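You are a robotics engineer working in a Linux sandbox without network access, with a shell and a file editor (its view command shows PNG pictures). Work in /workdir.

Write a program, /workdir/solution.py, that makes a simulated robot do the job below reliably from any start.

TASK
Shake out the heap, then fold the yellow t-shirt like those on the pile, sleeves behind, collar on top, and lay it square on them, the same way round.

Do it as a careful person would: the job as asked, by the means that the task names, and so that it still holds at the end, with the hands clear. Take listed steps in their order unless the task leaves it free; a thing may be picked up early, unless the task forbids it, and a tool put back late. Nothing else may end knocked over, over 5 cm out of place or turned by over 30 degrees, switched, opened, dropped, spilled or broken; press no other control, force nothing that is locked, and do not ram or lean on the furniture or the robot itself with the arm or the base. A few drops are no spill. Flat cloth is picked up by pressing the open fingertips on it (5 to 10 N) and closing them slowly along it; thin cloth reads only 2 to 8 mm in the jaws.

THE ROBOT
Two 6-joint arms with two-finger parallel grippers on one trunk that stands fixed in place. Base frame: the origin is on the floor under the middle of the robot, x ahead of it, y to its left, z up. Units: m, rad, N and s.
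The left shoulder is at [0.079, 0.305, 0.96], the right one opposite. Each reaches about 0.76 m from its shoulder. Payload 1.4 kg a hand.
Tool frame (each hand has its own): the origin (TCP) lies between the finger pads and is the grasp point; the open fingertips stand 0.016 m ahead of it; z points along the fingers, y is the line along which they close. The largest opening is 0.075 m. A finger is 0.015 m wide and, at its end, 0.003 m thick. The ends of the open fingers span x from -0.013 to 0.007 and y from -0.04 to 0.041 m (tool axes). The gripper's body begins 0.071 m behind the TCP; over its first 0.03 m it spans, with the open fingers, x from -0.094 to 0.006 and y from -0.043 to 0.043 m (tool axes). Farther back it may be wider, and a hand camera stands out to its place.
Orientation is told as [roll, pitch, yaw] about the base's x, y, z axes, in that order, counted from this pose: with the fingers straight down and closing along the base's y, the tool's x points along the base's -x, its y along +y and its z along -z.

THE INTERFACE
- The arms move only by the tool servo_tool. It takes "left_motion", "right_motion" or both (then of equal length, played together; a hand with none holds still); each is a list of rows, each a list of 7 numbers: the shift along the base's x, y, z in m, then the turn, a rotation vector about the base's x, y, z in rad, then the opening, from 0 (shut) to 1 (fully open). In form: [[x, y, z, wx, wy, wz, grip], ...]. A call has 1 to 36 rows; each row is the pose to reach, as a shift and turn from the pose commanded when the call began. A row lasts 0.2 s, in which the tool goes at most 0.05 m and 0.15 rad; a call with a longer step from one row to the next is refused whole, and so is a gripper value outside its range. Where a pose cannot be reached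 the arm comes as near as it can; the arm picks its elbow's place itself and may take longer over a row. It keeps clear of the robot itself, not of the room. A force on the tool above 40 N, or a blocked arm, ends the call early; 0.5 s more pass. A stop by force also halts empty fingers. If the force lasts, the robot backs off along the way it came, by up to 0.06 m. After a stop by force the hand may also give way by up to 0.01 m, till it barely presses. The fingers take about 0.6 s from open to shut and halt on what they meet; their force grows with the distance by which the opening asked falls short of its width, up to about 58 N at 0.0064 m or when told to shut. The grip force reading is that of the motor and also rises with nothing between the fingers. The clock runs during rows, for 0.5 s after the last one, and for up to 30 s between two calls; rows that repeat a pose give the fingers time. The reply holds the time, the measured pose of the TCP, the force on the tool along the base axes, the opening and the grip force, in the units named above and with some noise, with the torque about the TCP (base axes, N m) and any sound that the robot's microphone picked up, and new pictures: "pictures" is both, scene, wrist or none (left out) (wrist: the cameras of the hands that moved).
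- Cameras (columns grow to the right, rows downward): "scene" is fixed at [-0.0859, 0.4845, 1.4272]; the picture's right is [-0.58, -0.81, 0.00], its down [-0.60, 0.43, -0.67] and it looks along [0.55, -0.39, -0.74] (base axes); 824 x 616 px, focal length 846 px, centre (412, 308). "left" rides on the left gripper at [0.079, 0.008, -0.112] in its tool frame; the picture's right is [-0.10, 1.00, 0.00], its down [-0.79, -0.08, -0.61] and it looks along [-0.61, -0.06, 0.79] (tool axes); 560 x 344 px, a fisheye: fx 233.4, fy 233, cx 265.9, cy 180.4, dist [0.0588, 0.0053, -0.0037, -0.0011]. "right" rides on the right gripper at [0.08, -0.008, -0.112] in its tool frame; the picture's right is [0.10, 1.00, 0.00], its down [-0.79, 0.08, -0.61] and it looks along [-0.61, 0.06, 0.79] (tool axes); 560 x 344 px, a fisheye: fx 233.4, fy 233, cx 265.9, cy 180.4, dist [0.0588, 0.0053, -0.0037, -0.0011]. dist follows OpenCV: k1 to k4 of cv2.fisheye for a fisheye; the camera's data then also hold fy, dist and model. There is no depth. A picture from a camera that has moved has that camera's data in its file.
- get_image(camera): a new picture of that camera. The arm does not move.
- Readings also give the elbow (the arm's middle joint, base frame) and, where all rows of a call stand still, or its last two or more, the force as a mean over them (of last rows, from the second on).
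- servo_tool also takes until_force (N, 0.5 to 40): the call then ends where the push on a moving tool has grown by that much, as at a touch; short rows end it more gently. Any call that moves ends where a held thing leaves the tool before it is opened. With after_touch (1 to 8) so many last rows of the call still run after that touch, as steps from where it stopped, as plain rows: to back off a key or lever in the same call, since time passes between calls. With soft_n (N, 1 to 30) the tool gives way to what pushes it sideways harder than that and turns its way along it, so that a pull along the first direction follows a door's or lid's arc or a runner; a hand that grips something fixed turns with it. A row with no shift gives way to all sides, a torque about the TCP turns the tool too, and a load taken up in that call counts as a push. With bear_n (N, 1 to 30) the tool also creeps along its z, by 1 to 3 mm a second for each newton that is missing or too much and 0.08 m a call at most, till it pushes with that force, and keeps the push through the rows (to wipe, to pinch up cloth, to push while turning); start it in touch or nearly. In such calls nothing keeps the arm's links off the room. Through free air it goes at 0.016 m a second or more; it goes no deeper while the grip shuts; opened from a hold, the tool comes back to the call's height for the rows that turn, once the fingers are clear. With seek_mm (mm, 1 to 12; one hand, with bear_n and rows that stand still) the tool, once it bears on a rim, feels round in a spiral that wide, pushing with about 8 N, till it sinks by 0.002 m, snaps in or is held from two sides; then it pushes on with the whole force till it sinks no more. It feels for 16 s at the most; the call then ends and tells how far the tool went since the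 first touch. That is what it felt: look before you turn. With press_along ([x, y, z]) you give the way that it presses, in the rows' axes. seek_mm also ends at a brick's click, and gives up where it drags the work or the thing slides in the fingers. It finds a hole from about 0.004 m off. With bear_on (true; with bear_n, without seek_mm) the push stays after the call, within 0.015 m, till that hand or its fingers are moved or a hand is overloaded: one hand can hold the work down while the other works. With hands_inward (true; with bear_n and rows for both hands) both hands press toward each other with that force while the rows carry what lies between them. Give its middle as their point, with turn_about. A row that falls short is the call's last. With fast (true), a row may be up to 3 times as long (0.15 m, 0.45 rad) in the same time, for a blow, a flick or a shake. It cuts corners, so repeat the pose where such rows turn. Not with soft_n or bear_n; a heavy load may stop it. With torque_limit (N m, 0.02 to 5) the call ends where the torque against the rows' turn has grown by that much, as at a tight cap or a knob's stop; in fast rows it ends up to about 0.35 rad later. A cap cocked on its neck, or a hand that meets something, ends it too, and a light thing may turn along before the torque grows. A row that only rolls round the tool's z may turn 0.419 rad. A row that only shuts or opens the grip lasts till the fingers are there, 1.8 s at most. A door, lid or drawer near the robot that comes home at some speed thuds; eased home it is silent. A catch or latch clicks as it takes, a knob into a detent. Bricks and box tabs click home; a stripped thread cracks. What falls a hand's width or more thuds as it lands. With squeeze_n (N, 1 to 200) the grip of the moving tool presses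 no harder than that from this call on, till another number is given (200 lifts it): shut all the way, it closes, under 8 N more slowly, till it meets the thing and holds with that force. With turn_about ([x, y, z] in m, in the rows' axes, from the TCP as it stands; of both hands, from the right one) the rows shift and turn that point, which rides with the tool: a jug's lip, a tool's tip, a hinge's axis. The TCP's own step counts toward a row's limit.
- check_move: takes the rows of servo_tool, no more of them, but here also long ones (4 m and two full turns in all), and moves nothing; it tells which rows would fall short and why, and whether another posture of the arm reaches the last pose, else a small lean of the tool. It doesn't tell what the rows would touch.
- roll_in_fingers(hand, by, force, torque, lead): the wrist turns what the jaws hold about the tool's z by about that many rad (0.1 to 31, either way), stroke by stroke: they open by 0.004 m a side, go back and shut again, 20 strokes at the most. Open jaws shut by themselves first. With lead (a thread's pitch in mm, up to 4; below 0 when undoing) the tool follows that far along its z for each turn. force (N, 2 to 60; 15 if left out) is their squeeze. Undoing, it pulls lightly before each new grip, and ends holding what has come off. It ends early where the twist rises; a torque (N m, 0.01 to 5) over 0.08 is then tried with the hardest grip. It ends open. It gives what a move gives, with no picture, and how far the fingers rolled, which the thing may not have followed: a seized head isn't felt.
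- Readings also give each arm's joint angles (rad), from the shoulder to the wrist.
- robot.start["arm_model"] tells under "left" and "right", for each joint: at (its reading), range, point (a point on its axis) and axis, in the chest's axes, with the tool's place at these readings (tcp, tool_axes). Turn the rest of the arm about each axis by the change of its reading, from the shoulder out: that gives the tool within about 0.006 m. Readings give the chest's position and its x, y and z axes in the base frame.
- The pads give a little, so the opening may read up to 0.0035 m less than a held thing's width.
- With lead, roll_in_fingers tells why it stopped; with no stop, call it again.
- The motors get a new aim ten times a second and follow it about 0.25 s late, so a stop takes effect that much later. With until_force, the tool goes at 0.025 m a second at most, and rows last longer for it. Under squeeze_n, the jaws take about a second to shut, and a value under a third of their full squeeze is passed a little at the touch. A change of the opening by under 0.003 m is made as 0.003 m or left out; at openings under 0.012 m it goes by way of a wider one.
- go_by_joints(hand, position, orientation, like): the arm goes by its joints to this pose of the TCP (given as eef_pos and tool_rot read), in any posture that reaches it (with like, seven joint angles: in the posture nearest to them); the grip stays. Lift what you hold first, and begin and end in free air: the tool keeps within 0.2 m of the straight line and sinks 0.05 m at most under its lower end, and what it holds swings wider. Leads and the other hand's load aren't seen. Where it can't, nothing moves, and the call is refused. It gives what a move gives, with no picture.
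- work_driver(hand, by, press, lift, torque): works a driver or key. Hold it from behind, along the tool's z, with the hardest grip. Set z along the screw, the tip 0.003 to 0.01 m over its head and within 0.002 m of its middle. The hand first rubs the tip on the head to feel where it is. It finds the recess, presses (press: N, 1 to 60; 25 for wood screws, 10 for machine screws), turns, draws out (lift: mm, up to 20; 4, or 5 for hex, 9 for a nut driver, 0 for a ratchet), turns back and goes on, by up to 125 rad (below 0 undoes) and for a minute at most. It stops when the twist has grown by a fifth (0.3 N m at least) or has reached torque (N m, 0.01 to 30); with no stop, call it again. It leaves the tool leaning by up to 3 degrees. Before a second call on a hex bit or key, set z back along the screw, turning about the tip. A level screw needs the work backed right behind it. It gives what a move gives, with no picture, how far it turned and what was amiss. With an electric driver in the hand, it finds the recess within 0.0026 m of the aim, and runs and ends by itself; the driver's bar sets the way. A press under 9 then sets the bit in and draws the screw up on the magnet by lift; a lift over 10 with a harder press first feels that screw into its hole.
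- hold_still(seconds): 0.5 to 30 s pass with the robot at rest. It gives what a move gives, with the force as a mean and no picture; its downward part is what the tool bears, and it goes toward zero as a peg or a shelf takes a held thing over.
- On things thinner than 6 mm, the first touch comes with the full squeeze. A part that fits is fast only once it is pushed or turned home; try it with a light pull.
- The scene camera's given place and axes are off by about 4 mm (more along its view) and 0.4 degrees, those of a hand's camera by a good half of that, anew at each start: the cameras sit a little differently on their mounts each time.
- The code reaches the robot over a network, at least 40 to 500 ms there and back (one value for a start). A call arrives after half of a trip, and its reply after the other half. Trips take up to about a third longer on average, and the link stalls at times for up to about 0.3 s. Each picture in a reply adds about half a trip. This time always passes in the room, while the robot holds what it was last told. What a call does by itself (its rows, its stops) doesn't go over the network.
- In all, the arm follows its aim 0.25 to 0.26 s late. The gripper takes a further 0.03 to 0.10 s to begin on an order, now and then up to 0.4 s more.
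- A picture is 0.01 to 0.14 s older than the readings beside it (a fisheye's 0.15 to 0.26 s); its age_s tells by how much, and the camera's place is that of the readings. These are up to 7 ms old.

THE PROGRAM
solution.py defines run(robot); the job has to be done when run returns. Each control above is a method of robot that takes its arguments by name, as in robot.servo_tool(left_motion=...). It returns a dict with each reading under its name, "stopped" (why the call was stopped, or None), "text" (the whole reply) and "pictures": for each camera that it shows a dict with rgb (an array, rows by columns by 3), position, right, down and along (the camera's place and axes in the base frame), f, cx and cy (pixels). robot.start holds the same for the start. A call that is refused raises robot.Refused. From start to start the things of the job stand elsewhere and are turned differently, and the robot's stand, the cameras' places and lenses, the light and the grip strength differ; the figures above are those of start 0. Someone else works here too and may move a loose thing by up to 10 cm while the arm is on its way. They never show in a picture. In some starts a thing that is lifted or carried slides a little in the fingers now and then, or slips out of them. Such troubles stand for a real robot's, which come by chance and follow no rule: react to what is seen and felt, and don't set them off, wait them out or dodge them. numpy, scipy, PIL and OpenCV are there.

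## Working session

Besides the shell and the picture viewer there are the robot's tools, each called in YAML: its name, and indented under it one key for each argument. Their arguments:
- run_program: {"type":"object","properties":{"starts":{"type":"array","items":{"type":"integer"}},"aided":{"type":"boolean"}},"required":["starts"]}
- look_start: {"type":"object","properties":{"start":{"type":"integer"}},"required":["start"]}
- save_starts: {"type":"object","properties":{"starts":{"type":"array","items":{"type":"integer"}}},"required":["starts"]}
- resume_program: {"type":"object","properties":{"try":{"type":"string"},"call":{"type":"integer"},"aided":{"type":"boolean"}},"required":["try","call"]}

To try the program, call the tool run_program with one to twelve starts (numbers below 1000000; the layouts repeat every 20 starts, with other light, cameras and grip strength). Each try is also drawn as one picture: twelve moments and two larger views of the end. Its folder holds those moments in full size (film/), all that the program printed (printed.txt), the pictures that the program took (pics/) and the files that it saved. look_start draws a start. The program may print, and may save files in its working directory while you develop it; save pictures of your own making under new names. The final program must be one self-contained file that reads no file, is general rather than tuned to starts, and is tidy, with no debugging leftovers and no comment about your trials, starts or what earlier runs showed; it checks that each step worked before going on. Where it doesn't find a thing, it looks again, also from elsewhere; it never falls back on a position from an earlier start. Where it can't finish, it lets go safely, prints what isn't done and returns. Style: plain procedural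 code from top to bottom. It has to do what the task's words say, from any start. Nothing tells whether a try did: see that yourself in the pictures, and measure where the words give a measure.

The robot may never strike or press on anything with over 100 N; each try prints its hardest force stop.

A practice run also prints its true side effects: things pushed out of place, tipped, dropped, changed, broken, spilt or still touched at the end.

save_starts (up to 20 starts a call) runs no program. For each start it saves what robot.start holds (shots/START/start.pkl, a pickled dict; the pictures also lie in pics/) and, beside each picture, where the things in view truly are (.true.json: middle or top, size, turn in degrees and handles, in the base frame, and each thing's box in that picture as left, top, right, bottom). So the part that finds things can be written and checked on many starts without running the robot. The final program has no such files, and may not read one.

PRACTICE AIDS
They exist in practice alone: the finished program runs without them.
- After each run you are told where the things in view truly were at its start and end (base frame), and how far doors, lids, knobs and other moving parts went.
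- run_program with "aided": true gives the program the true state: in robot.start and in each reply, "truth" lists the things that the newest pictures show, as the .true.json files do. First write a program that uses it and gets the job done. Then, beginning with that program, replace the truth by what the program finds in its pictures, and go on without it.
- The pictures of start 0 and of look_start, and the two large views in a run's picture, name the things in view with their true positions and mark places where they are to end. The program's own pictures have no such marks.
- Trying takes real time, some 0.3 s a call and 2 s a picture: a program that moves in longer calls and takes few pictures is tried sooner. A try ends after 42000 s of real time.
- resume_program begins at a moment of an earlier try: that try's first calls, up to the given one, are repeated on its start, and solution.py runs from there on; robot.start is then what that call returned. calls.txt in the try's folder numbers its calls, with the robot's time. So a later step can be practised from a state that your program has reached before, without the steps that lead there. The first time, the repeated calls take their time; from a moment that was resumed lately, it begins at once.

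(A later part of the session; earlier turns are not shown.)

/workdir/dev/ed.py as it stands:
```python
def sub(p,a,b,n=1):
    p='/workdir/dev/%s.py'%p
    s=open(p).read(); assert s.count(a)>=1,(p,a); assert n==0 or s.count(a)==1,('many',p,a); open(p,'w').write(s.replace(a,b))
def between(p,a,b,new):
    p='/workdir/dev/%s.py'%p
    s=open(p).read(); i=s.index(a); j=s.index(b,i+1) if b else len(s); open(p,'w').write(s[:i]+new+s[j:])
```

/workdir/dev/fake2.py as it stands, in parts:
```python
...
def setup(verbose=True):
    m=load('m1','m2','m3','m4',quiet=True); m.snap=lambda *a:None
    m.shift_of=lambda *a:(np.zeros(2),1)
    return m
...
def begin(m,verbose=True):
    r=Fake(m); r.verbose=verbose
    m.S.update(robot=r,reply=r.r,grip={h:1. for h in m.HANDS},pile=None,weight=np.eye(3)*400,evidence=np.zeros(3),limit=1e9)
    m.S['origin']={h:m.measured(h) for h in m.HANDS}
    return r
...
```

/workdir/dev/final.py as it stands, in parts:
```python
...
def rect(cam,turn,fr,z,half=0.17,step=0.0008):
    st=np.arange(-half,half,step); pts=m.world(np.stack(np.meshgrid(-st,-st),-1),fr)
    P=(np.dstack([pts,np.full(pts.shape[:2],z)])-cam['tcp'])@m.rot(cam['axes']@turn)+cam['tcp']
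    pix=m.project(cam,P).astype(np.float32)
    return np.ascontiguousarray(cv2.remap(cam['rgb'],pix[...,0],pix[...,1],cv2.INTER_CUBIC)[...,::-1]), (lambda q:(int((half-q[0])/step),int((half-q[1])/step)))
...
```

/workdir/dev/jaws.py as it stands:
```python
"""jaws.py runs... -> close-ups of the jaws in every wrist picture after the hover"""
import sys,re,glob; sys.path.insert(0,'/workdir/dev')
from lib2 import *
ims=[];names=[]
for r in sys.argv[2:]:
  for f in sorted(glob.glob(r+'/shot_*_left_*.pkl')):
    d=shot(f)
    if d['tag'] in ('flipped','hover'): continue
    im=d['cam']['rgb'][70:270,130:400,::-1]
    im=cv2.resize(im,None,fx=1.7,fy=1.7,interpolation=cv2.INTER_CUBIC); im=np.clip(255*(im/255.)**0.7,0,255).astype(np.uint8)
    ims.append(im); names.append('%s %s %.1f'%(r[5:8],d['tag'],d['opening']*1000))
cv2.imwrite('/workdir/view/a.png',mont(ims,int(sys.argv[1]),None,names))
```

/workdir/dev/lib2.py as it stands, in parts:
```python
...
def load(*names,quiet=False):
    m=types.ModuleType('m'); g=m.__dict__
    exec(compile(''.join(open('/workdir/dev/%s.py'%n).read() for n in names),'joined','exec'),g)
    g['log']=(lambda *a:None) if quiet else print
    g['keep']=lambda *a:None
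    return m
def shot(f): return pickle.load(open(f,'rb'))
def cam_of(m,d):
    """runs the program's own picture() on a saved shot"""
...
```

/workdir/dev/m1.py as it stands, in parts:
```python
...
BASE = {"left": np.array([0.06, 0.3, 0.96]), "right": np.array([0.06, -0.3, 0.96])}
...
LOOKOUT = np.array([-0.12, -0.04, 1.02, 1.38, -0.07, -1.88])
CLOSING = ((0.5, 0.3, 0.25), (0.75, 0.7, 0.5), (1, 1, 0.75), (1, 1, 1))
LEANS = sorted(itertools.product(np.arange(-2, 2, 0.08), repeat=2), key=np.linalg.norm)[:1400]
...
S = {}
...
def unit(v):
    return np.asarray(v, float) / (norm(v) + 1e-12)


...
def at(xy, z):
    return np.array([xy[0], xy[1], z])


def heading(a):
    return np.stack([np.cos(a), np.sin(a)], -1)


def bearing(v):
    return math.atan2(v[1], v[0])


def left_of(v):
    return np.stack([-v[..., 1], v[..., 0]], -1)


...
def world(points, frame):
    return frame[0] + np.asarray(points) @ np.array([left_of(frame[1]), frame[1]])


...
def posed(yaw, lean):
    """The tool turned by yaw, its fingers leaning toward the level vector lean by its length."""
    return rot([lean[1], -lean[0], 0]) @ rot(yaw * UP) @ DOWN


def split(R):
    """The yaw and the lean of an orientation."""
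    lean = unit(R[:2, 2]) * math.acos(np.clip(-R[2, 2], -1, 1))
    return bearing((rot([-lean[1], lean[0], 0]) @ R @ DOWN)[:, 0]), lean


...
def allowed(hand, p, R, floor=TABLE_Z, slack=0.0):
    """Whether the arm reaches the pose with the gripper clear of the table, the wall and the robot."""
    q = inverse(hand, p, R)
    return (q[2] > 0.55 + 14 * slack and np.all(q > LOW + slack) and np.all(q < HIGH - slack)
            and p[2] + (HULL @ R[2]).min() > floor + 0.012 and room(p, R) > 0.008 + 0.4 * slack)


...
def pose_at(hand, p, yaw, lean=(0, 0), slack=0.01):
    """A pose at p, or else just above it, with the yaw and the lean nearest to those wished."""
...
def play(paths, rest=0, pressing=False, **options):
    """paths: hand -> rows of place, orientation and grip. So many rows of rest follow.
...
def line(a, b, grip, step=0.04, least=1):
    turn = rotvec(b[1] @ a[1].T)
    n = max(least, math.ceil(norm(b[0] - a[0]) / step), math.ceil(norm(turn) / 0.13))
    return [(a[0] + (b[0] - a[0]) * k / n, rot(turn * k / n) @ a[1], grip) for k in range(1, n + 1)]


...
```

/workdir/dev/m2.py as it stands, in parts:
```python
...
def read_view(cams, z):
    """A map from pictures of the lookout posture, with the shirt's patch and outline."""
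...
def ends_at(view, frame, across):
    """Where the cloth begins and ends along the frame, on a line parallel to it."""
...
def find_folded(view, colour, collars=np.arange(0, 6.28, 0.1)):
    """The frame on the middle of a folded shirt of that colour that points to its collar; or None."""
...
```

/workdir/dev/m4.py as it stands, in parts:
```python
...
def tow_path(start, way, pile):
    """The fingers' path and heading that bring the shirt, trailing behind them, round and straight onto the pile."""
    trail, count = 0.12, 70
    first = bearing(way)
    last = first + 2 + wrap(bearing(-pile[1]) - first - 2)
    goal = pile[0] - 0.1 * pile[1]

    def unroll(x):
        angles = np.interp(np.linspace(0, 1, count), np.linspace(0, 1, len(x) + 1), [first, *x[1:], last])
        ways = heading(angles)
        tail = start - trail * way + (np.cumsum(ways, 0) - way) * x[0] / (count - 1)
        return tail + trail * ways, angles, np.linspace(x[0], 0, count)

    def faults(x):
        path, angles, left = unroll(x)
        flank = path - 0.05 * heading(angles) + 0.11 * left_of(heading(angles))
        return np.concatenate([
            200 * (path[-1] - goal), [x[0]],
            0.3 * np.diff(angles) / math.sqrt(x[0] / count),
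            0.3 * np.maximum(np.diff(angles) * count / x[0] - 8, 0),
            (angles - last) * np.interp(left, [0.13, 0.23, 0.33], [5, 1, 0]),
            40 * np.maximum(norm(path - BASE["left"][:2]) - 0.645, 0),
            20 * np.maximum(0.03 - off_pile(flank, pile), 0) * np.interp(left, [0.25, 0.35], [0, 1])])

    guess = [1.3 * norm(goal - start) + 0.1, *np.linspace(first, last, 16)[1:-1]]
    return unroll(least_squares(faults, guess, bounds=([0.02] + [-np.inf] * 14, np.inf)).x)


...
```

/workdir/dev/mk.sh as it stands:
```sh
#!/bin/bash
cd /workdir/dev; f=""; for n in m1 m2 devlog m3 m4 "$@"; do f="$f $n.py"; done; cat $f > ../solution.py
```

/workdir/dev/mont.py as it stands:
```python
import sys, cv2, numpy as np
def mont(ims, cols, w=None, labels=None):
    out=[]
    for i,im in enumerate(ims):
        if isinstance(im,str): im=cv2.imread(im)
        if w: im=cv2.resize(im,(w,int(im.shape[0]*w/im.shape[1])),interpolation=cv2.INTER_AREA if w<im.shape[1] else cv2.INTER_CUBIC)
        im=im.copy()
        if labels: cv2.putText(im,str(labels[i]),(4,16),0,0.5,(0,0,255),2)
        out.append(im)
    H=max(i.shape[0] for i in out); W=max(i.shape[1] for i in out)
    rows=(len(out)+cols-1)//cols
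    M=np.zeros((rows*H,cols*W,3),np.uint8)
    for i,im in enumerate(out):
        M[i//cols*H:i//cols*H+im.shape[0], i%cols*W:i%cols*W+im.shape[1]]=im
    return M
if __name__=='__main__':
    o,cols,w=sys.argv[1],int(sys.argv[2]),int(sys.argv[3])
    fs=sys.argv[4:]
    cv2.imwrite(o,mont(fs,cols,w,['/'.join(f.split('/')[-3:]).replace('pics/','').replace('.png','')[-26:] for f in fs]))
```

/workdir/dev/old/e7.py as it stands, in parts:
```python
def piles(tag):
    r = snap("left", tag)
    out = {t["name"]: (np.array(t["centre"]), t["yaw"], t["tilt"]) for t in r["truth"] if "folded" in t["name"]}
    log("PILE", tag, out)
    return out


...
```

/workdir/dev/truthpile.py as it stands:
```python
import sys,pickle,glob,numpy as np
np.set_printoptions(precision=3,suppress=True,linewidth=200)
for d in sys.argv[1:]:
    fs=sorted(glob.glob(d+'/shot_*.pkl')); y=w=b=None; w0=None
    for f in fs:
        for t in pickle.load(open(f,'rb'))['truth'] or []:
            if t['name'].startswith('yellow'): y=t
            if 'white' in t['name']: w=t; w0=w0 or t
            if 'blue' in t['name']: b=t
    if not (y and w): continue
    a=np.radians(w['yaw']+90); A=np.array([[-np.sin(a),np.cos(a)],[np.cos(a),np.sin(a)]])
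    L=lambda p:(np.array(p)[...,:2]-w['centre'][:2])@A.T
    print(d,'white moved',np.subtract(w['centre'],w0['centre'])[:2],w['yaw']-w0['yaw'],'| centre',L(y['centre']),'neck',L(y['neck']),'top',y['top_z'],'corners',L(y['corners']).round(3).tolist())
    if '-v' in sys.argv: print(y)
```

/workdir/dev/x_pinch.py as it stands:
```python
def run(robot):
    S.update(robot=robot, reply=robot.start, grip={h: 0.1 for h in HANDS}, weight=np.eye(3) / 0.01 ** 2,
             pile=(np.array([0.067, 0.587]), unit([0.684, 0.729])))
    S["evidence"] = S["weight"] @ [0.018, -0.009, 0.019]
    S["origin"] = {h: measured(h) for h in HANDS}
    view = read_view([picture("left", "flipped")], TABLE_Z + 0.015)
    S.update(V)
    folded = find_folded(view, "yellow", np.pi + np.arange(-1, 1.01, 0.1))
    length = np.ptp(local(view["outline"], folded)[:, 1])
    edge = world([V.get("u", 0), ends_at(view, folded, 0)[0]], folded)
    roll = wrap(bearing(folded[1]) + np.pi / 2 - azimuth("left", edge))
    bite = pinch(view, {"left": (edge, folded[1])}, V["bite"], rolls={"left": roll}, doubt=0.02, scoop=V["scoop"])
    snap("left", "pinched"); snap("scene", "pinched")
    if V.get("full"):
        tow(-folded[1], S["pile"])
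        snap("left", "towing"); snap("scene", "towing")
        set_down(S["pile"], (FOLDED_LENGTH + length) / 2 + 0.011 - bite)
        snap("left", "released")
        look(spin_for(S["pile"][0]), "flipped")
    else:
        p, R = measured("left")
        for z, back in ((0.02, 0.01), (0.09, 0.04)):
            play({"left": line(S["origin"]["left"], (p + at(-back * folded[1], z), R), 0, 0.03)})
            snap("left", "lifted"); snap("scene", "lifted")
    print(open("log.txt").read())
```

View /workdir/view/a.png

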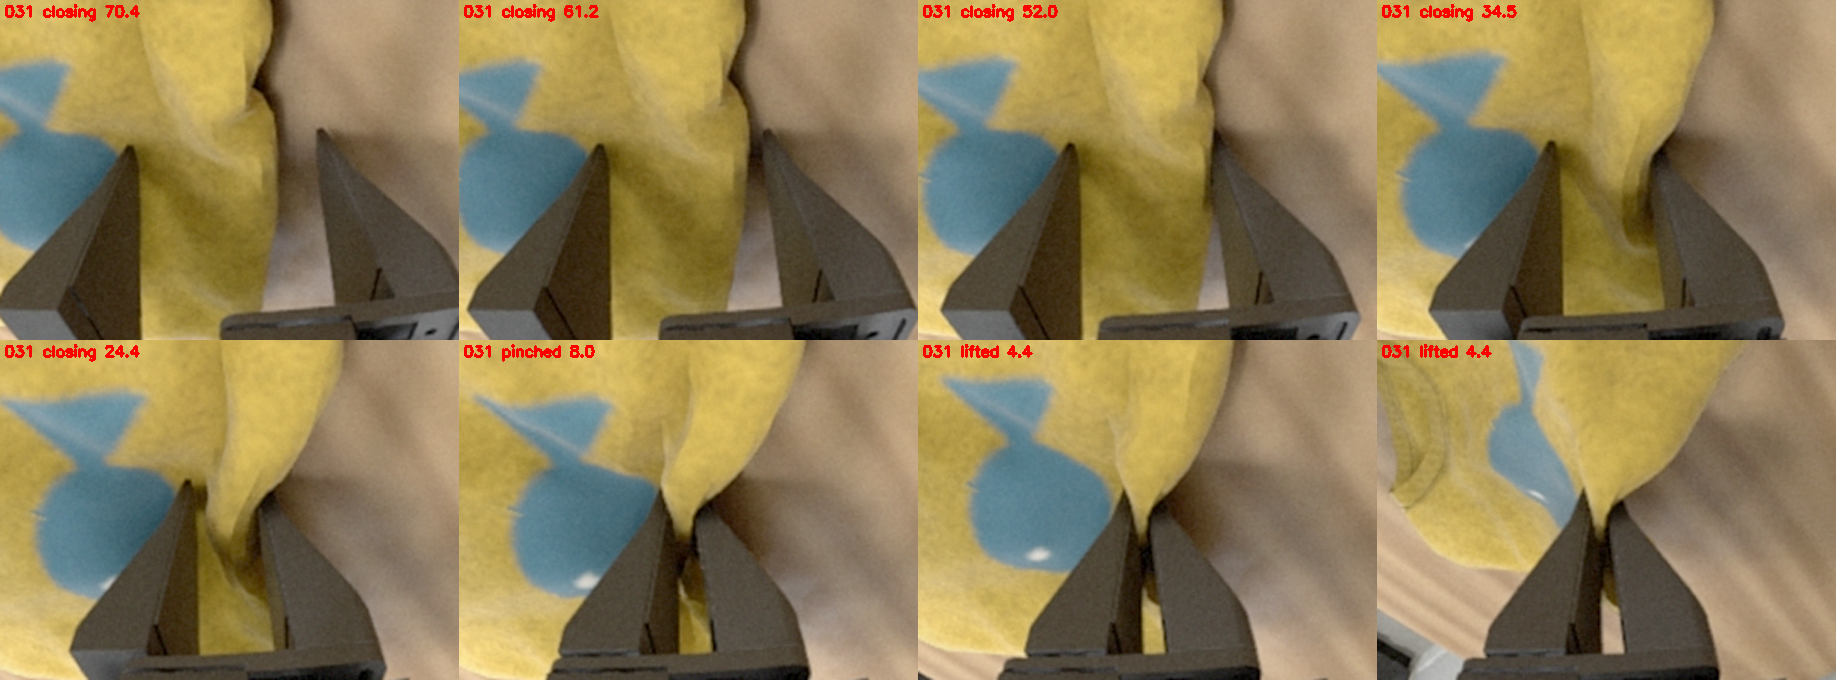

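```bash
cd /workdir/dev; cat > v.py <<'E'
V = dict(bite=0.045, scoop=0.28, film=True, closing=[(0.5, 0.3, 0.25), (0.75, 0.7, 0.5), (0.88, 0.95, 0.7), (1, 1, 1)])
E
sed -i 's/    print(open("log.txt").read())/    print([l[l.find("open"):][:11] for l in open("log.txt") if " open " in l])/' x_pinch.py
./mk.sh x_pinch v; cd ..; grep -h -A4 "^eps" runs/028_start{40,32}/log.txt | grep "t=.*left" | awk '{print $1,$2,$(NF)}' | tr '\n' ';' | cut -c1-2500
```

```text
t=9.8 (26s) 0.0506;t=10.6 (26s) 0.0506;t=11.4 (26s) 0.0506;t=17.6 (245s) 0.0039;t=41.4 (13s) 0.0513;t=43.2 (37s) 0.0025;t=46.4 (60s) 0.0025;t=49.3 (44s) 0.0025;t=69.4 (26s) 0.0458;t=70.2 (17s) 0.0458;t=76.4 (148s) 0.0025;t=99.9 (23s) 0.046;t=100.7 (16s) 0.046;t=128.6 (28s) 0.04;t=135.6 (137s) 0.0028;t=157.8 (18s) 0.0398;t=158.6 (16s) 0.0398;t=159.4 (16s) 0.0398;t=165.6 (140s) 0.0025;t=180.6 (19s) 0.0398;t=181.3 (17s) 0.0398;t=187.5 (153s) 0.0037;t=189.9 (57s) 0.0032;t=203.2 (19s) 0.0393;t=204.1 (21s) 0.0396;t=204.8 (21s) 0.0396;t=211.4 (169s) 0.0028;t=226.4 (31s) 0.04;t=232.6 (173s) 0.003;t=235.2 (72s) 0.0028;t=237.3 (50s) 0.0347;t=247.7 (33s) 0.0444;t=248.4 (29s) 0.0444;t=270.0 (51s) 0.0476;t=276.2 (283s) 0.0078;t=305.8 (34s) 0.0702;t=312.0 (254s) 0.0071;t=320.1 (359s) 0.0037;t=12.1 (33s) 0.0505;t=12.9 (28s) 0.0507;t=13.8 (30s) 0.0505;t=20.1 (234s) 0.007;t=43.9 (15s) 0.051;t=44.8 (17s) 0.0511;t=46.5 (33s) 0.0022;t=49.9 (59s) 0.0024;t=73.7 (29s) 0.0456;t=76.2 (35s) 0.0;t=80.1 (28s) 0.0585;t=81.9 (36s) 0.001;t=83.6 (26s) 0.0526;t=86.0 (31s) 0.0715;t=86.8 (13s) 0.0715;t=93.4 (159s) 0.0029;t=96.5 (70s) 0.0028;t=117.8 (32s) 0.0459;t=124.9 (194s) 0.0027;t=146.8 (20s) 0.0403;t=154.1 (166s) 0.0027;t=177.1 (14s) 0.0396;t=177.9 (13s) 0.0398;t=178.8 (14s) 0.0398;t=180.2 (29s) 0.0018;t=195.5 (13s) 0.0398;t=196.3 (14s) 0.0399;t=203.0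 (140s) 0.0027;t=204.6 (41s) 0.0027;t=218.1 (26s) 0.04;t=224.3 (152s) 0.002;t=226.8 (67s) 0.002;t=229.0 (41s) 0.0349;t=240.5 (10s) 0.0398;t=247.2 (130s) 0.0027;t=249.0 (47s) 0.0027;t=251.3 (45s) 0.0346;t=264.3 (23s) 0.04;t=266.0 (44s) 0.0;t=267.7 (37s) 0.0524;t=269.9 (24s) 0.0522;t=271.5 (43s) 0.0;t=273.2 (28s) 0.0526;t=275.4 (17s) 0.0654;t=277.5 (50s) 0.0025;t=279.6 (58s) 0.0024;t=281.9 (46s) 0.0354;t=293.2 (25s) 0.0398;t=295.3 (57s) 0.0034;t=297.0 (47s) 0.0032;t=299.2 (52s) 0.0351;t=311.3 (27s) 0.0444;t=312.3 (24s) 0.0442;t=333.6 (61s) 0.0476;t=340.7 (323s) 0.0076;t=374.9 (32s) 0.0697;t=376.9 (70s) 0.007;t=385.1 (276s) 0.0059;
```

resume_program:
  try: "028_start40"
  call: 129
  aided: true

```text
start 40: the program crashed; ended at 314 s after 17 calls; force stops 0; side effects: child tee is still touched; picture: runs/032_start40/film.png
truly, at the start (base frame, m): yellow t-shirt middle [0.317, 0.342, 0.767], its own corners (two of the hem, then the upper outer ends) [[0.336, 0.289, 0.742], [0.386, 0.355, 0.742], [0.398, 0.397, 0.741], [0.277, 0.26, 0.741]], the middle of its top edge [0.285, 0.442, 0.749], 20% lying open; folded white t-shirt middle [0.078, 0.584, 0.771], turned -43.0 degrees; folded blue t-shirt middle [0.082, 0.595, 0.75], turned -46.0 degrees
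truly, at the end (base frame, m): yellow t-shirt middle [0.47, 0.221, 0.757], its own corners (two of the hem, then the upper outer ends) [[0.373, 0.16, 0.754], [0.416, 0.313, 0.742], [0.438, 0.266, 0.746], [0.432, 0.201, 0.745]], the middle of its top edge [0.36, 0.218, 0.743], 29% lying open
Traceback (most recent call last):
  File "solution.py", line 1255, in run
    play({"left": line(S["origin"]["left"], (p + at(-back * folded[1], z), R), 0, 0.03)})
    ~~~~^^^^^^^^^^^^^^^^^^^^^^^^^^^^^^^^^^^^^^^^^^^^^^^^^^^^^^^^^^^^^^^^^^^^^^^^^^^^^^^^^
  File "solution.py", line 291, in play
    raise Trouble("an arm fell short of its goal")
<run_path>.Trouble: an arm fell short of its goal
```

```bash
cd /workdir; grep " t=" runs/032_start40/log.txt | cut -c1-200; python3 dev/jaws.py 4 runs/032_start40
```

```text
  t=303.6 (12s) left to [0.538 0.23  0.816] y-1.5 [-0.1 -0.1] err [-0.003 -0.001  0.002] [-0.004 -0.009  0.006] F [-9.8, 1.1, 0.0] open 0.0633   
  t=305.6 (20s) left to [0.534 0.228 0.751] y-1.5 [-0.1 -0.1] err [0.    0.    0.006] [-0.001  0.006  0.002] F [0.3, -1.4, 8.5] open 0.0633   
  t=307.0 (23s) left to [0.52  0.226 0.751] y-1.4 [-0.2 -0.1] err [0.013 0.001 0.006] [ 0.014 -0.051 -0.005] F [-4.8, 1.2, 9.2] open 0.0474   
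  t=308.4 (24s) left to [0.514 0.225 0.751] y-1.4 [-0.3 -0.1] err [0.019 0.004 0.006] [ 0.024 -0.081 -0.017] F [5.6, -1.3, 11.7] open 0.0315   
  t=309.8 (25s) left to [0.511 0.225 0.75 ] y-1.4 [-0.3 -0.1] err [0.022 0.003 0.006] [ 0.027 -0.15  -0.023] F [-1.1, -0.1, 11.6] open 0.0177  ['row 1 (row 1: joint 4 at its end (1 is at the shoulder)
  t=311.1 (33s) left to [0.507 0.225 0.75 ] y-1.4 [-0.4 -0.1] err [0.008 0.004 0.007] [ 0.03  -0.099 -0.013] F [6.8, -1.0, 11.4] open 0.0044   
  t=312.5 (26s) left to [0.526 0.23  0.777] y-1.5 [-0.3 -0.1] err [ 0.001  0.    -0.003] [ 0.002 -0.056 -0.   ] F [-6.8, 0.7, -0.8] open 0.0041   
  t=313.5 (17s) left to [0.555 0.233 0.847] y-1.5 [-0.3 -0.1] err [-0.027 -0.003 -0.063] [ 0.001 -0.063  0.   ] F [-5.9, 0.7, 0.3] open 0.0041  ['row 1 (row 1: joint 4 at its end (1 is at the shoulder
```

View /workdir/view/a.png

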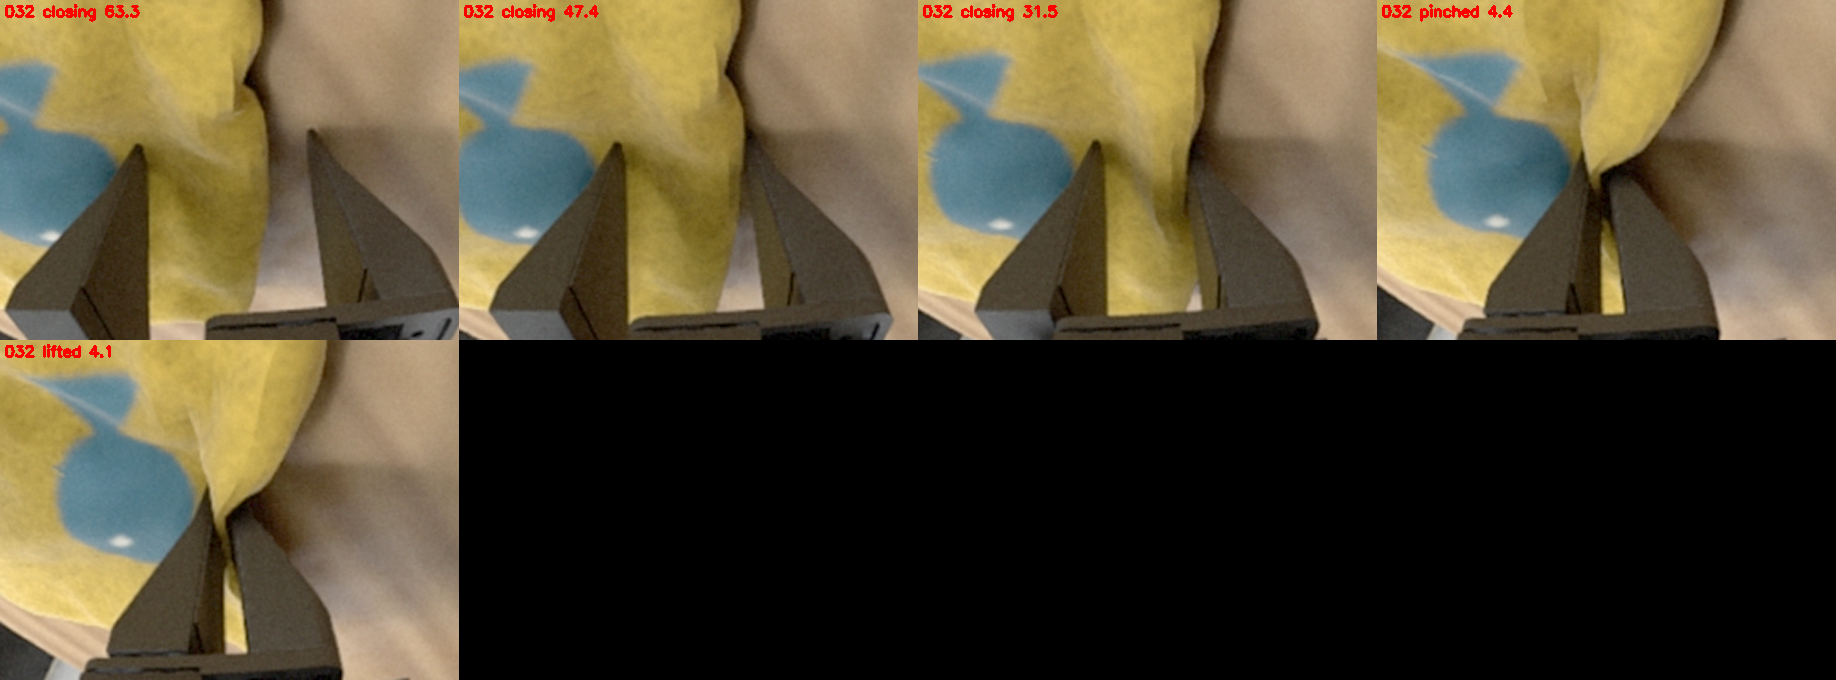

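```bash
cd /workdir/dev; cat > v.py <<'E'
V = dict(bite=0.045, inset=0.032, dip=0.0, scoop=0.0, film=True, closing=[(0.25, 0, 0.25), (0.5, 0, 0.5), (0.7, 0, 0.7), (0.9, 0, 1)])
E
python3 - <<'E'
s=open('x_pinch.py').read()
s=s.replace('ends_at(view, folded, 0)[0]], folded)','ends_at(view, folded, 0)[0] + V.get("inset", 0)], folded)')
s=s.replace('''play({"left": line(S["origin"]["left"], (p + at(-back * folded[1], z), R), 0, 0.03)})''','''play({"left": line(S["origin"]["left"], pose_at("left", p + at(-back * folded[1], z), split(R)[0]), 0, 0.03)})''')
s=s.replace('((0.02, 0.01), (0.09, 0.04))','((0.09, 0.02),)').replace('+ 0.011 - bite)','+ 0.011 - bite - V.get("inset", 0))')
open('x_pinch.py','w').write(s)
E
./mk.sh x_pinch v; cd ..
```

```text
(no output)
```

resume_program:
  try: "028_start40"
  call: 129
  aided: true

```text
start 40: the program ran to its end; ended at 313 s after 17 calls; force stops 0; side effects: child tee is still touched; picture: runs/033_start40/film.png
truly, at the start (base frame, m): yellow t-shirt middle [0.317, 0.342, 0.767], its own corners (two of the hem, then the upper outer ends) [[0.336, 0.289, 0.742], [0.386, 0.355, 0.742], [0.398, 0.397, 0.741], [0.277, 0.26, 0.741]], the middle of its top edge [0.285, 0.442, 0.749], 20% lying open; folded white t-shirt middle [0.078, 0.584, 0.771], turned -43.0 degrees; folded blue t-shirt middle [0.082, 0.595, 0.75], turned -46.0 degrees
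truly, at the end (base frame, m): yellow t-shirt middle [0.484, 0.22, 0.794], its own corners (two of the hem, then the upper outer ends) [[0.406, 0.161, 0.751], [0.447, 0.311, 0.742], [0.475, 0.264, 0.768], [0.463, 0.206, 0.768]], the middle of its top edge [0.391, 0.219, 0.742], 23% lying open
['open 0.0633', 'open 0.0633', 'open 0.0633', 'open 0.0471', 'open 0.0292', 'open 0.0168', 'open 0.0055', 'open 0.0055']
```

```bash
cd /workdir; grep " t=\|SNAP" runs/033_start40/log.txt | cut -c1-200; python3 dev/jaws.py 3 runs/033_start40
```

```text
SNAP 1 flipped left [[0.358, 0.153, 0.754], [0.396, 0.309, 0.742], [0.416, 0.263, 0.749], [0.414, 0.195, 0.745]] [0.34, 0.211, 0.742] 0.31 0.774
  t=303.6 (11s) left to [0.507 0.227 0.816] y-1.5 [-0.1 -0. ] err [-0.004 -0.001  0.002] [-0.008 -0.009  0.011] F [0.0, -0.4, 1.6] open 0.0633   
  t=305.6 (21s) left to [0.501 0.224 0.75 ] y-1.5 [ 0. -0.] err [-0.     0.002  0.008] [ 0.013  0.009 -0.008] F [4.1, -3.4, 16.1] open 0.0633   
  t=306.4 (14s) left to [0.501 0.224 0.757] y-1.5 [ 0. -0.] err [0.    0.002 0.004] [ 0.015  0.007 -0.01 ] F [-5.9, 0.9, 7.4] open 0.0633   
SNAP 3 closing left [[0.359, 0.154, 0.755], [0.396, 0.309, 0.742], [0.415, 0.263, 0.748], [0.415, 0.196, 0.745]] [0.341, 0.211, 0.742] 0.31 0.772
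  t=307.8 (25s) left to [0.493 0.223 0.757] y-1.5 [ 0. -0.] err [0.003 0.003 0.004] [ 0.015 -0.007 -0.009] F [5.7, -1.3, 8.6] open 0.0471   
SNAP 4 closing left [[0.36, 0.155, 0.755], [0.397, 0.309, 0.742], [0.417, 0.263, 0.747], [0.417, 0.196, 0.745]] [0.344, 0.21, 0.743] 0.3 0.772
  t=309.3 (29s) left to [0.485 0.223 0.757] y-1.5 [ 0. -0.] err [0.004 0.003 0.003] [ 0.02  -0.008 -0.011] F [3.8, -2.0, 7.3] open 0.0292   
SNAP 5 closing left [[0.361, 0.156, 0.755], [0.397, 0.309, 0.742], [0.418, 0.264, 0.747], [0.418, 0.197, 0.745]] [0.346, 0.211, 0.744] 0.3 0.773
  t=310.3 (18s) left to [0.479 0.222 0.757] y-1.5 [ 0. -0.] err [0.006 0.003 0.003] [ 0.012 -0.02  -0.011] F [5.9, -1.5, 6.2] open 0.0168   
  t=311.1 (20s) left to [0.473 0.221 0.757] y-1.5 [ 0. -0.] err [0.01  0.003 0.003] [ 0.013 -0.029 -0.015] F [5.9, -1.5, 5.4] open 0.0055   
SNAP 6 pinched left [[0.361, 0.157, 0.756], [0.397, 0.309, 0.742], [0.419, 0.263, 0.747], [0.419, 0.198, 0.745]] [0.348, 0.21, 0.745] 0.27 0.779
SNAP 7 pinched scene [[0.361, 0.157, 0.756], [0.397, 0.309, 0.742], [0.419, 0.263, 0.747], [0.419, 0.198, 0.745]] [0.348, 0.21, 0.745] 0.27 0.779
  t=312.7 (36s) left to [0.503 0.226 0.85 ] y-1.5 [0. 0.] err [ 0.     0.001 -0.003] [ 0.008  0.001 -0.005] F [-1.5, 0.1, -2.2] open 0.0055   
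SNAP 8 lifted left [[0.406, 0.161, 0.751], [0.447, 0.311, 0.742], [0.475, 0.264, 0.768], [0.463, 0.206, 0.768]] [0.391, 0.219, 0.742] 0.23 0.858
SNAP 9 lifted scene [[0.406, 0.161, 0.751], [0.447, 0.311, 0.742], [0.475, 0.264, 0.768], [0.463, 0.206, 0.768]] [0.391, 0.219, 0.742] 0.23 0.858
```

View /workdir/view/a.png

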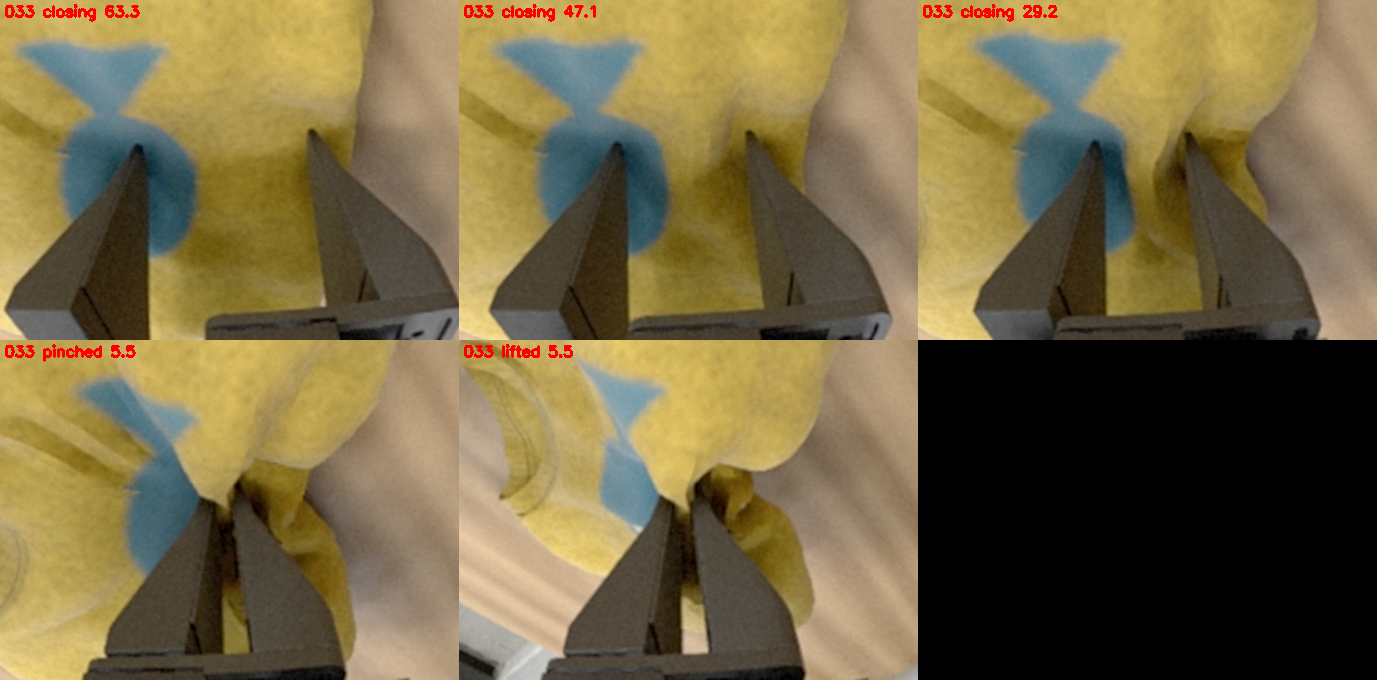

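```bash
cd /workdir/dev; python3 - <<'E'
import sys; sys.path.insert(0,'/workdir/dev')
from ed import *
sub('m4','trail, count = 0.12, 70','trail, count = S.get("trail", 0.12), 70')
sub('m1','CLOSING = ((0.5, 0.3, 0.25), (0.75, 0.7, 0.5), (1, 1, 0.75), (1, 1, 1))','CLOSING = ((0.5, 0.3, 0.25), (0.75, 0.7, 0.5), (0.9, 1, 0.75), (1, 1, 1), (1, 1, 1))')
E
cat > v.py <<'E'
V = dict(bite=0.052, scoop=0.0, full=True, trail=0.14)
E
cat > res.py <<'E'
"""res.py runs... -> tow stop, laid and final views of resumed tries in the pile frame"""
import sys,re; sys.path.insert(0,'/workdir/dev')
from lib2 import *
import final
m=final.m; ims=[]; names=[]
pile=(np.array([0.067,0.587]),m.unit([0.684,0.729]))
dp=shot(sorted(glob.glob('/workdir/runs/028_start40/shot_*_left_pile.pkl'))[-1])
for r in sys.argv[1:]:
    for tag,z in (('pinched',0.755),('towing',0.76),('laid',0.795),('released',0.795),('flipped',0.797)):
        d=shot(sorted(glob.glob(r+'/shot_*_left_%s.pkl'%tag))[-1]); fr=pile; eps=np.zeros(3)
        if tag=='flipped': fr=m.find_folded(m.read_view([cam_of(m,dp)],m.PILE_Z-0.01),'pale'); eps=dp['eps']
        if tag=='towing': fr=(m.world([0,0.12],pile),pile[1])
        if tag=='pinched': p,R=d['pose']; way=m.heading(m.split(R)[0]-np.pi/2); fr=(p[:2]+0.05*way,way)
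        im,P=final.rect(cam_of(m,d),eps,fr,z,0.17,0.001)
        if tag in('laid','released','flipped'): cv2.rectangle(im,P((0.0945,0.1145)),P((-0.0945,-0.1145)),(0,0,255),1)
        ims.append(im); names.append('%s %s %.1f'%(r[5:8],tag,d['opening']*1000))
cv2.imwrite('/workdir/view/a.png',mont(ims,5,None,names))
E
./mk.sh x_pinch v
```

```text
(no output)
```

resume_program:
  try: "028_start40"
  call: 129
  aided: true

```text
start 40: the program ran to its end; ended at 326 s after 17 calls; force stops 0; side effects: none; picture: runs/034_start40/film.png
truly, at the start (base frame, m): yellow t-shirt middle [0.317, 0.342, 0.767], its own corners (two of the hem, then the upper outer ends) [[0.336, 0.289, 0.742], [0.386, 0.355, 0.742], [0.398, 0.397, 0.741], [0.277, 0.26, 0.741]], the middle of its top edge [0.285, 0.442, 0.749], 20% lying open; folded white t-shirt middle [0.078, 0.584, 0.771], turned -43.0 degrees; folded blue t-shirt middle [0.082, 0.595, 0.75], turned -46.0 degrees
truly, at the end (base frame, m): yellow t-shirt middle [0.067, 0.585, 0.798], its own corners (two of the hem, then the upper outer ends) [[0.11, 0.69, 0.794], [0.19, 0.578, 0.783], [0.12, 0.573, 0.79], [0.088, 0.617, 0.791]], the middle of its top edge [0.152, 0.652, 0.793], 27% lying open
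['open 0.0704', 'open 0.0704', 'open 0.0064', 'open 0.0039', 'open 0.0039', 'open 0.0039', 'open 0.0248', 'open 0.0078', 'open 0.0069']
```

```bash
cd /workdir; R=$(ls -d runs/* | tail -1); echo $R; grep " t=" $R/log.txt | cut -c1-200; python3 dev/res.py runs/028_start40 $R; python3 dev/truthpile.py $R
```

```text
runs/034_start40
  t=303.4 (8s) left to [0.535 0.229 0.816] y-1.5 [-0.1 -0.1] err [-0.003 -0.001  0.001] [-0.008 -0.004  0.   ] F [-8.3, 1.3, 0.2] open 0.0704   
  t=305.3 (16s) left to [0.531 0.228 0.751] y-1.5 [-0.1 -0. ] err [0.    0.001 0.006] [ 0.005 -0.     0.003] F [-1.3, -1.1, 9.0] open 0.0704   
  t=306.9 (30s) left to [0.496 0.224 0.751] y-1.5 [-0.1 -0. ] err [0.009 0.003 0.007] [ 0.016 -0.037 -0.003] F [5.8, -0.6, 9.9] open 0.0064   
  t=315.0 (182s) left to [0.181 0.797 0.771] y1.7 [0.1 0.2] err [0.003 0.005 0.001] [ 0.019 -0.016 -0.01 ] F [3.6, 11.7, -0.5] open 0.0039   
  t=317.4 (55s) left to [0.103 0.625 0.871] y2.4 [0. 0.] err [ 0.001  0.004 -0.   ] [ 0.001 -0.003 -0.002] F [0.4, 6.1, -0.9] open 0.0039   
  t=319.6 (45s) left to [0.017 0.534 0.826] y2.4 [ 0. -0.] err [-0.    -0.001  0.   ] [ 0.005 -0.002  0.004] F [0.7, 0.5, 3.3] open 0.0039   
  t=322.2 (48s) left to [-0.     0.514  0.938] y2.4 [0. 0.] err [-0.002 -0.    -0.002] [-0.01  -0.     0.009] F [-0.5, -0.3, -3.1] open 0.0248   
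  t=325.5 (7s) left to [0.076 0.66  1.251] y-2.8 [-0.   0.8] err [ 0.001 -0.     0.002] [-0.001  0.014 -0.001] F [-0.9, -0.5, -2.2] open 0.0078   
  t=325.5 (7s) right to [ 0.38 -0.23  0.98] y0.3 [0. 0.] err [ 0.    -0.001  0.001] [-0.002 -0.001 -0.003] F [-5.1, 0.0, -2.3] open 0.0069   
runs/034_start40 white moved [0. 0.] 0.0 | centre [ 0.009 -0.007] neck [-0.008  0.1  ] top 0.836 corners [[-0.025, -0.112], [-0.107, 0.074], [0.086, 0.103], [0.11, -0.086]]
```

View /workdir/view/a.png

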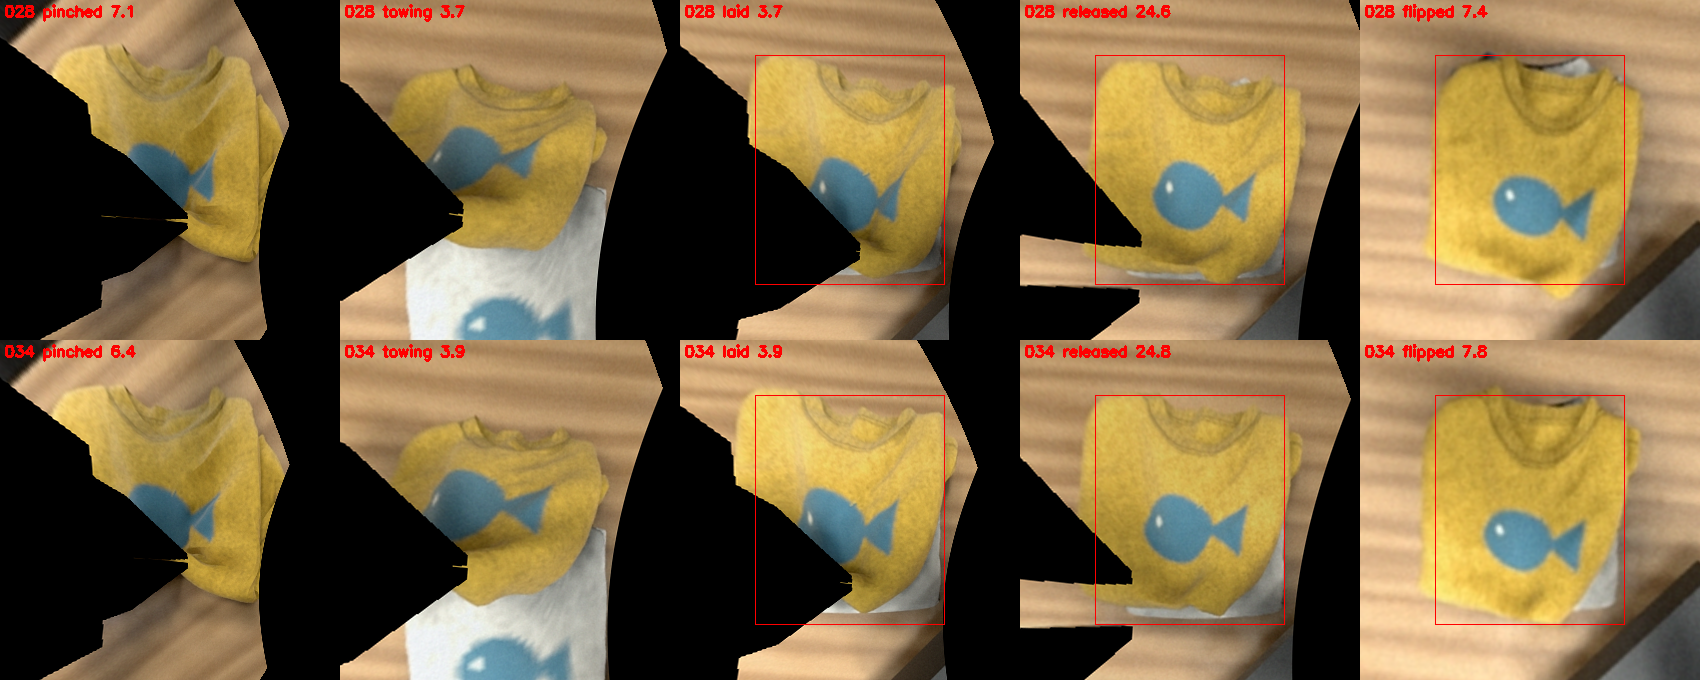

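```bash
cd /workdir; cat > /tmp/t17.py <<'E'
import sys,re; sys.path.insert(0,'/workdir/dev')
from fake2 import *
m=setup(); r=begin(m,False)
for rr in (0.48,0.52,0.55,0.58,0.6,0.62,0.645):
    out=[]
    for roll in (-0.6,0,0.6,1.2):
        az=0.8; tip=m.at(m.BASE['left'][:2]+rr*m.heading(az),0.765)
        e=next((e for e in np.arange(0,1.5,0.02) if m.allowed('left',tip-0.016*m.posed(az+roll,e*m.heading(az))[:,2],m.posed(az+roll,e*m.heading(az)),slack=0.01)),None); out.append(e)
    print(rr,out)
P=pickle.load(open('/tmp/piles.pkl','rb'))
for k,t in P.items():
    pile=(np.array(t['centre'][:2]),m.heading(np.radians(t['yaw']+90))); yaw=m.bearing(pile[1])+np.pi/2; s=''
    for back in (0.075,0.1):
        tip=m.at(m.world([0,-back],pile),0.81)
        ok=[e for e in np.arange(-0.4,0.61,0.1) if m.allowed('left',tip-0.016*m.posed(yaw,e*m.left_of(pile[1]))[:,2],m.posed(yaw,e*m.left_of(pile[1])))]
        s+=' | %s'%(np.round([min(ok),max(ok)],1) if ok else None)
    print(k,pile[0],t['yaw']+90,s)
E
python3 /tmp/t17.py
```

```text
0.48 [np.float64(0.0), np.float64(0.02), np.float64(0.0), np.float64(0.0)]
0.52 [np.float64(0.16), np.float64(0.18), np.float64(0.16), np.float64(0.08)]
0.55 [np.float64(0.28), np.float64(0.3), np.float64(0.28), np.float64(0.2)]
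0.58 [np.float64(0.38), np.float64(0.42), np.float64(0.38), np.float64(0.32)]
0.6 [np.float64(0.46), np.float64(0.5), np.float64(0.46), np.float64(0.4)]
0.62 [np.float64(0.54), np.float64(0.58), np.float64(0.54), np.float64(0.48)]
0.645 [np.float64(0.64), np.float64(0.68), np.float64(0.64), np.float64(0.58)]
0 [0.078 0.584] 47.0  | [-0.4  0.5] | [-0.4  0.5]
1 [0.046 0.622] 30.0  | [-0.4  0.6] | [-0.4  0.5]
2 [0.011 0.572] 43.0  | [-0.4  0.5] | [-0.4  0.5]
3 [0.    0.594] 42.0  | [-0.4  0.5] | [-0.4  0.5]
4 [0.089 0.601] 68.0  | [-0.4  0.6] | [-0.4  0.6]
5 [-0.007  0.622] 33.0  | [-0.4  0.6] | [-0.4  0.5]
6 [0.026 0.636] 64.0  | [-0.4  0.6] | [-0.4  0.6]
7 [0.07  0.641] 32.0  | [-0.4  0.6] | [-0.4  0.6]
8 [0.069 0.629] 18.0  | [-0.4  0.6] | [-0.4  0.6]
10 [0.048 0.572] 50.0  | [-0.4  0.5] | [-0.4  0.5]
11 [0.095 0.602] 46.0  | [-0.4  0.5] | [-0.4  0.5]
12 [-0.026  0.585] 39.0  | [-0.4  0.5] | [-0.4  0.5]
13 [0.04  0.641] 37.0  | [-0.4  0.6] | [-0.4  0.6]
14 [0.045 0.658] 68.0  | [-0.4  0.6] | [-0.4  0.6]
15 [0.031 0.655] 63.0  | [-0.4  0.6] | [-0.4  0.6]
16 [0.066 0.591] 50.0  | [-0.4  0.5] | [-0.4  0.5]
17 [0.049 0.563] 67.0  | [-0.4  0.5] | [-0.4 -0.2]
18 [0.032 0.614] 58.0  | [-0.4  0.6] | [-0.4  0.5]
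19 [0.042 0.565] 15.0  | [-0.4  0.5] | [-0.4  0.5]
```

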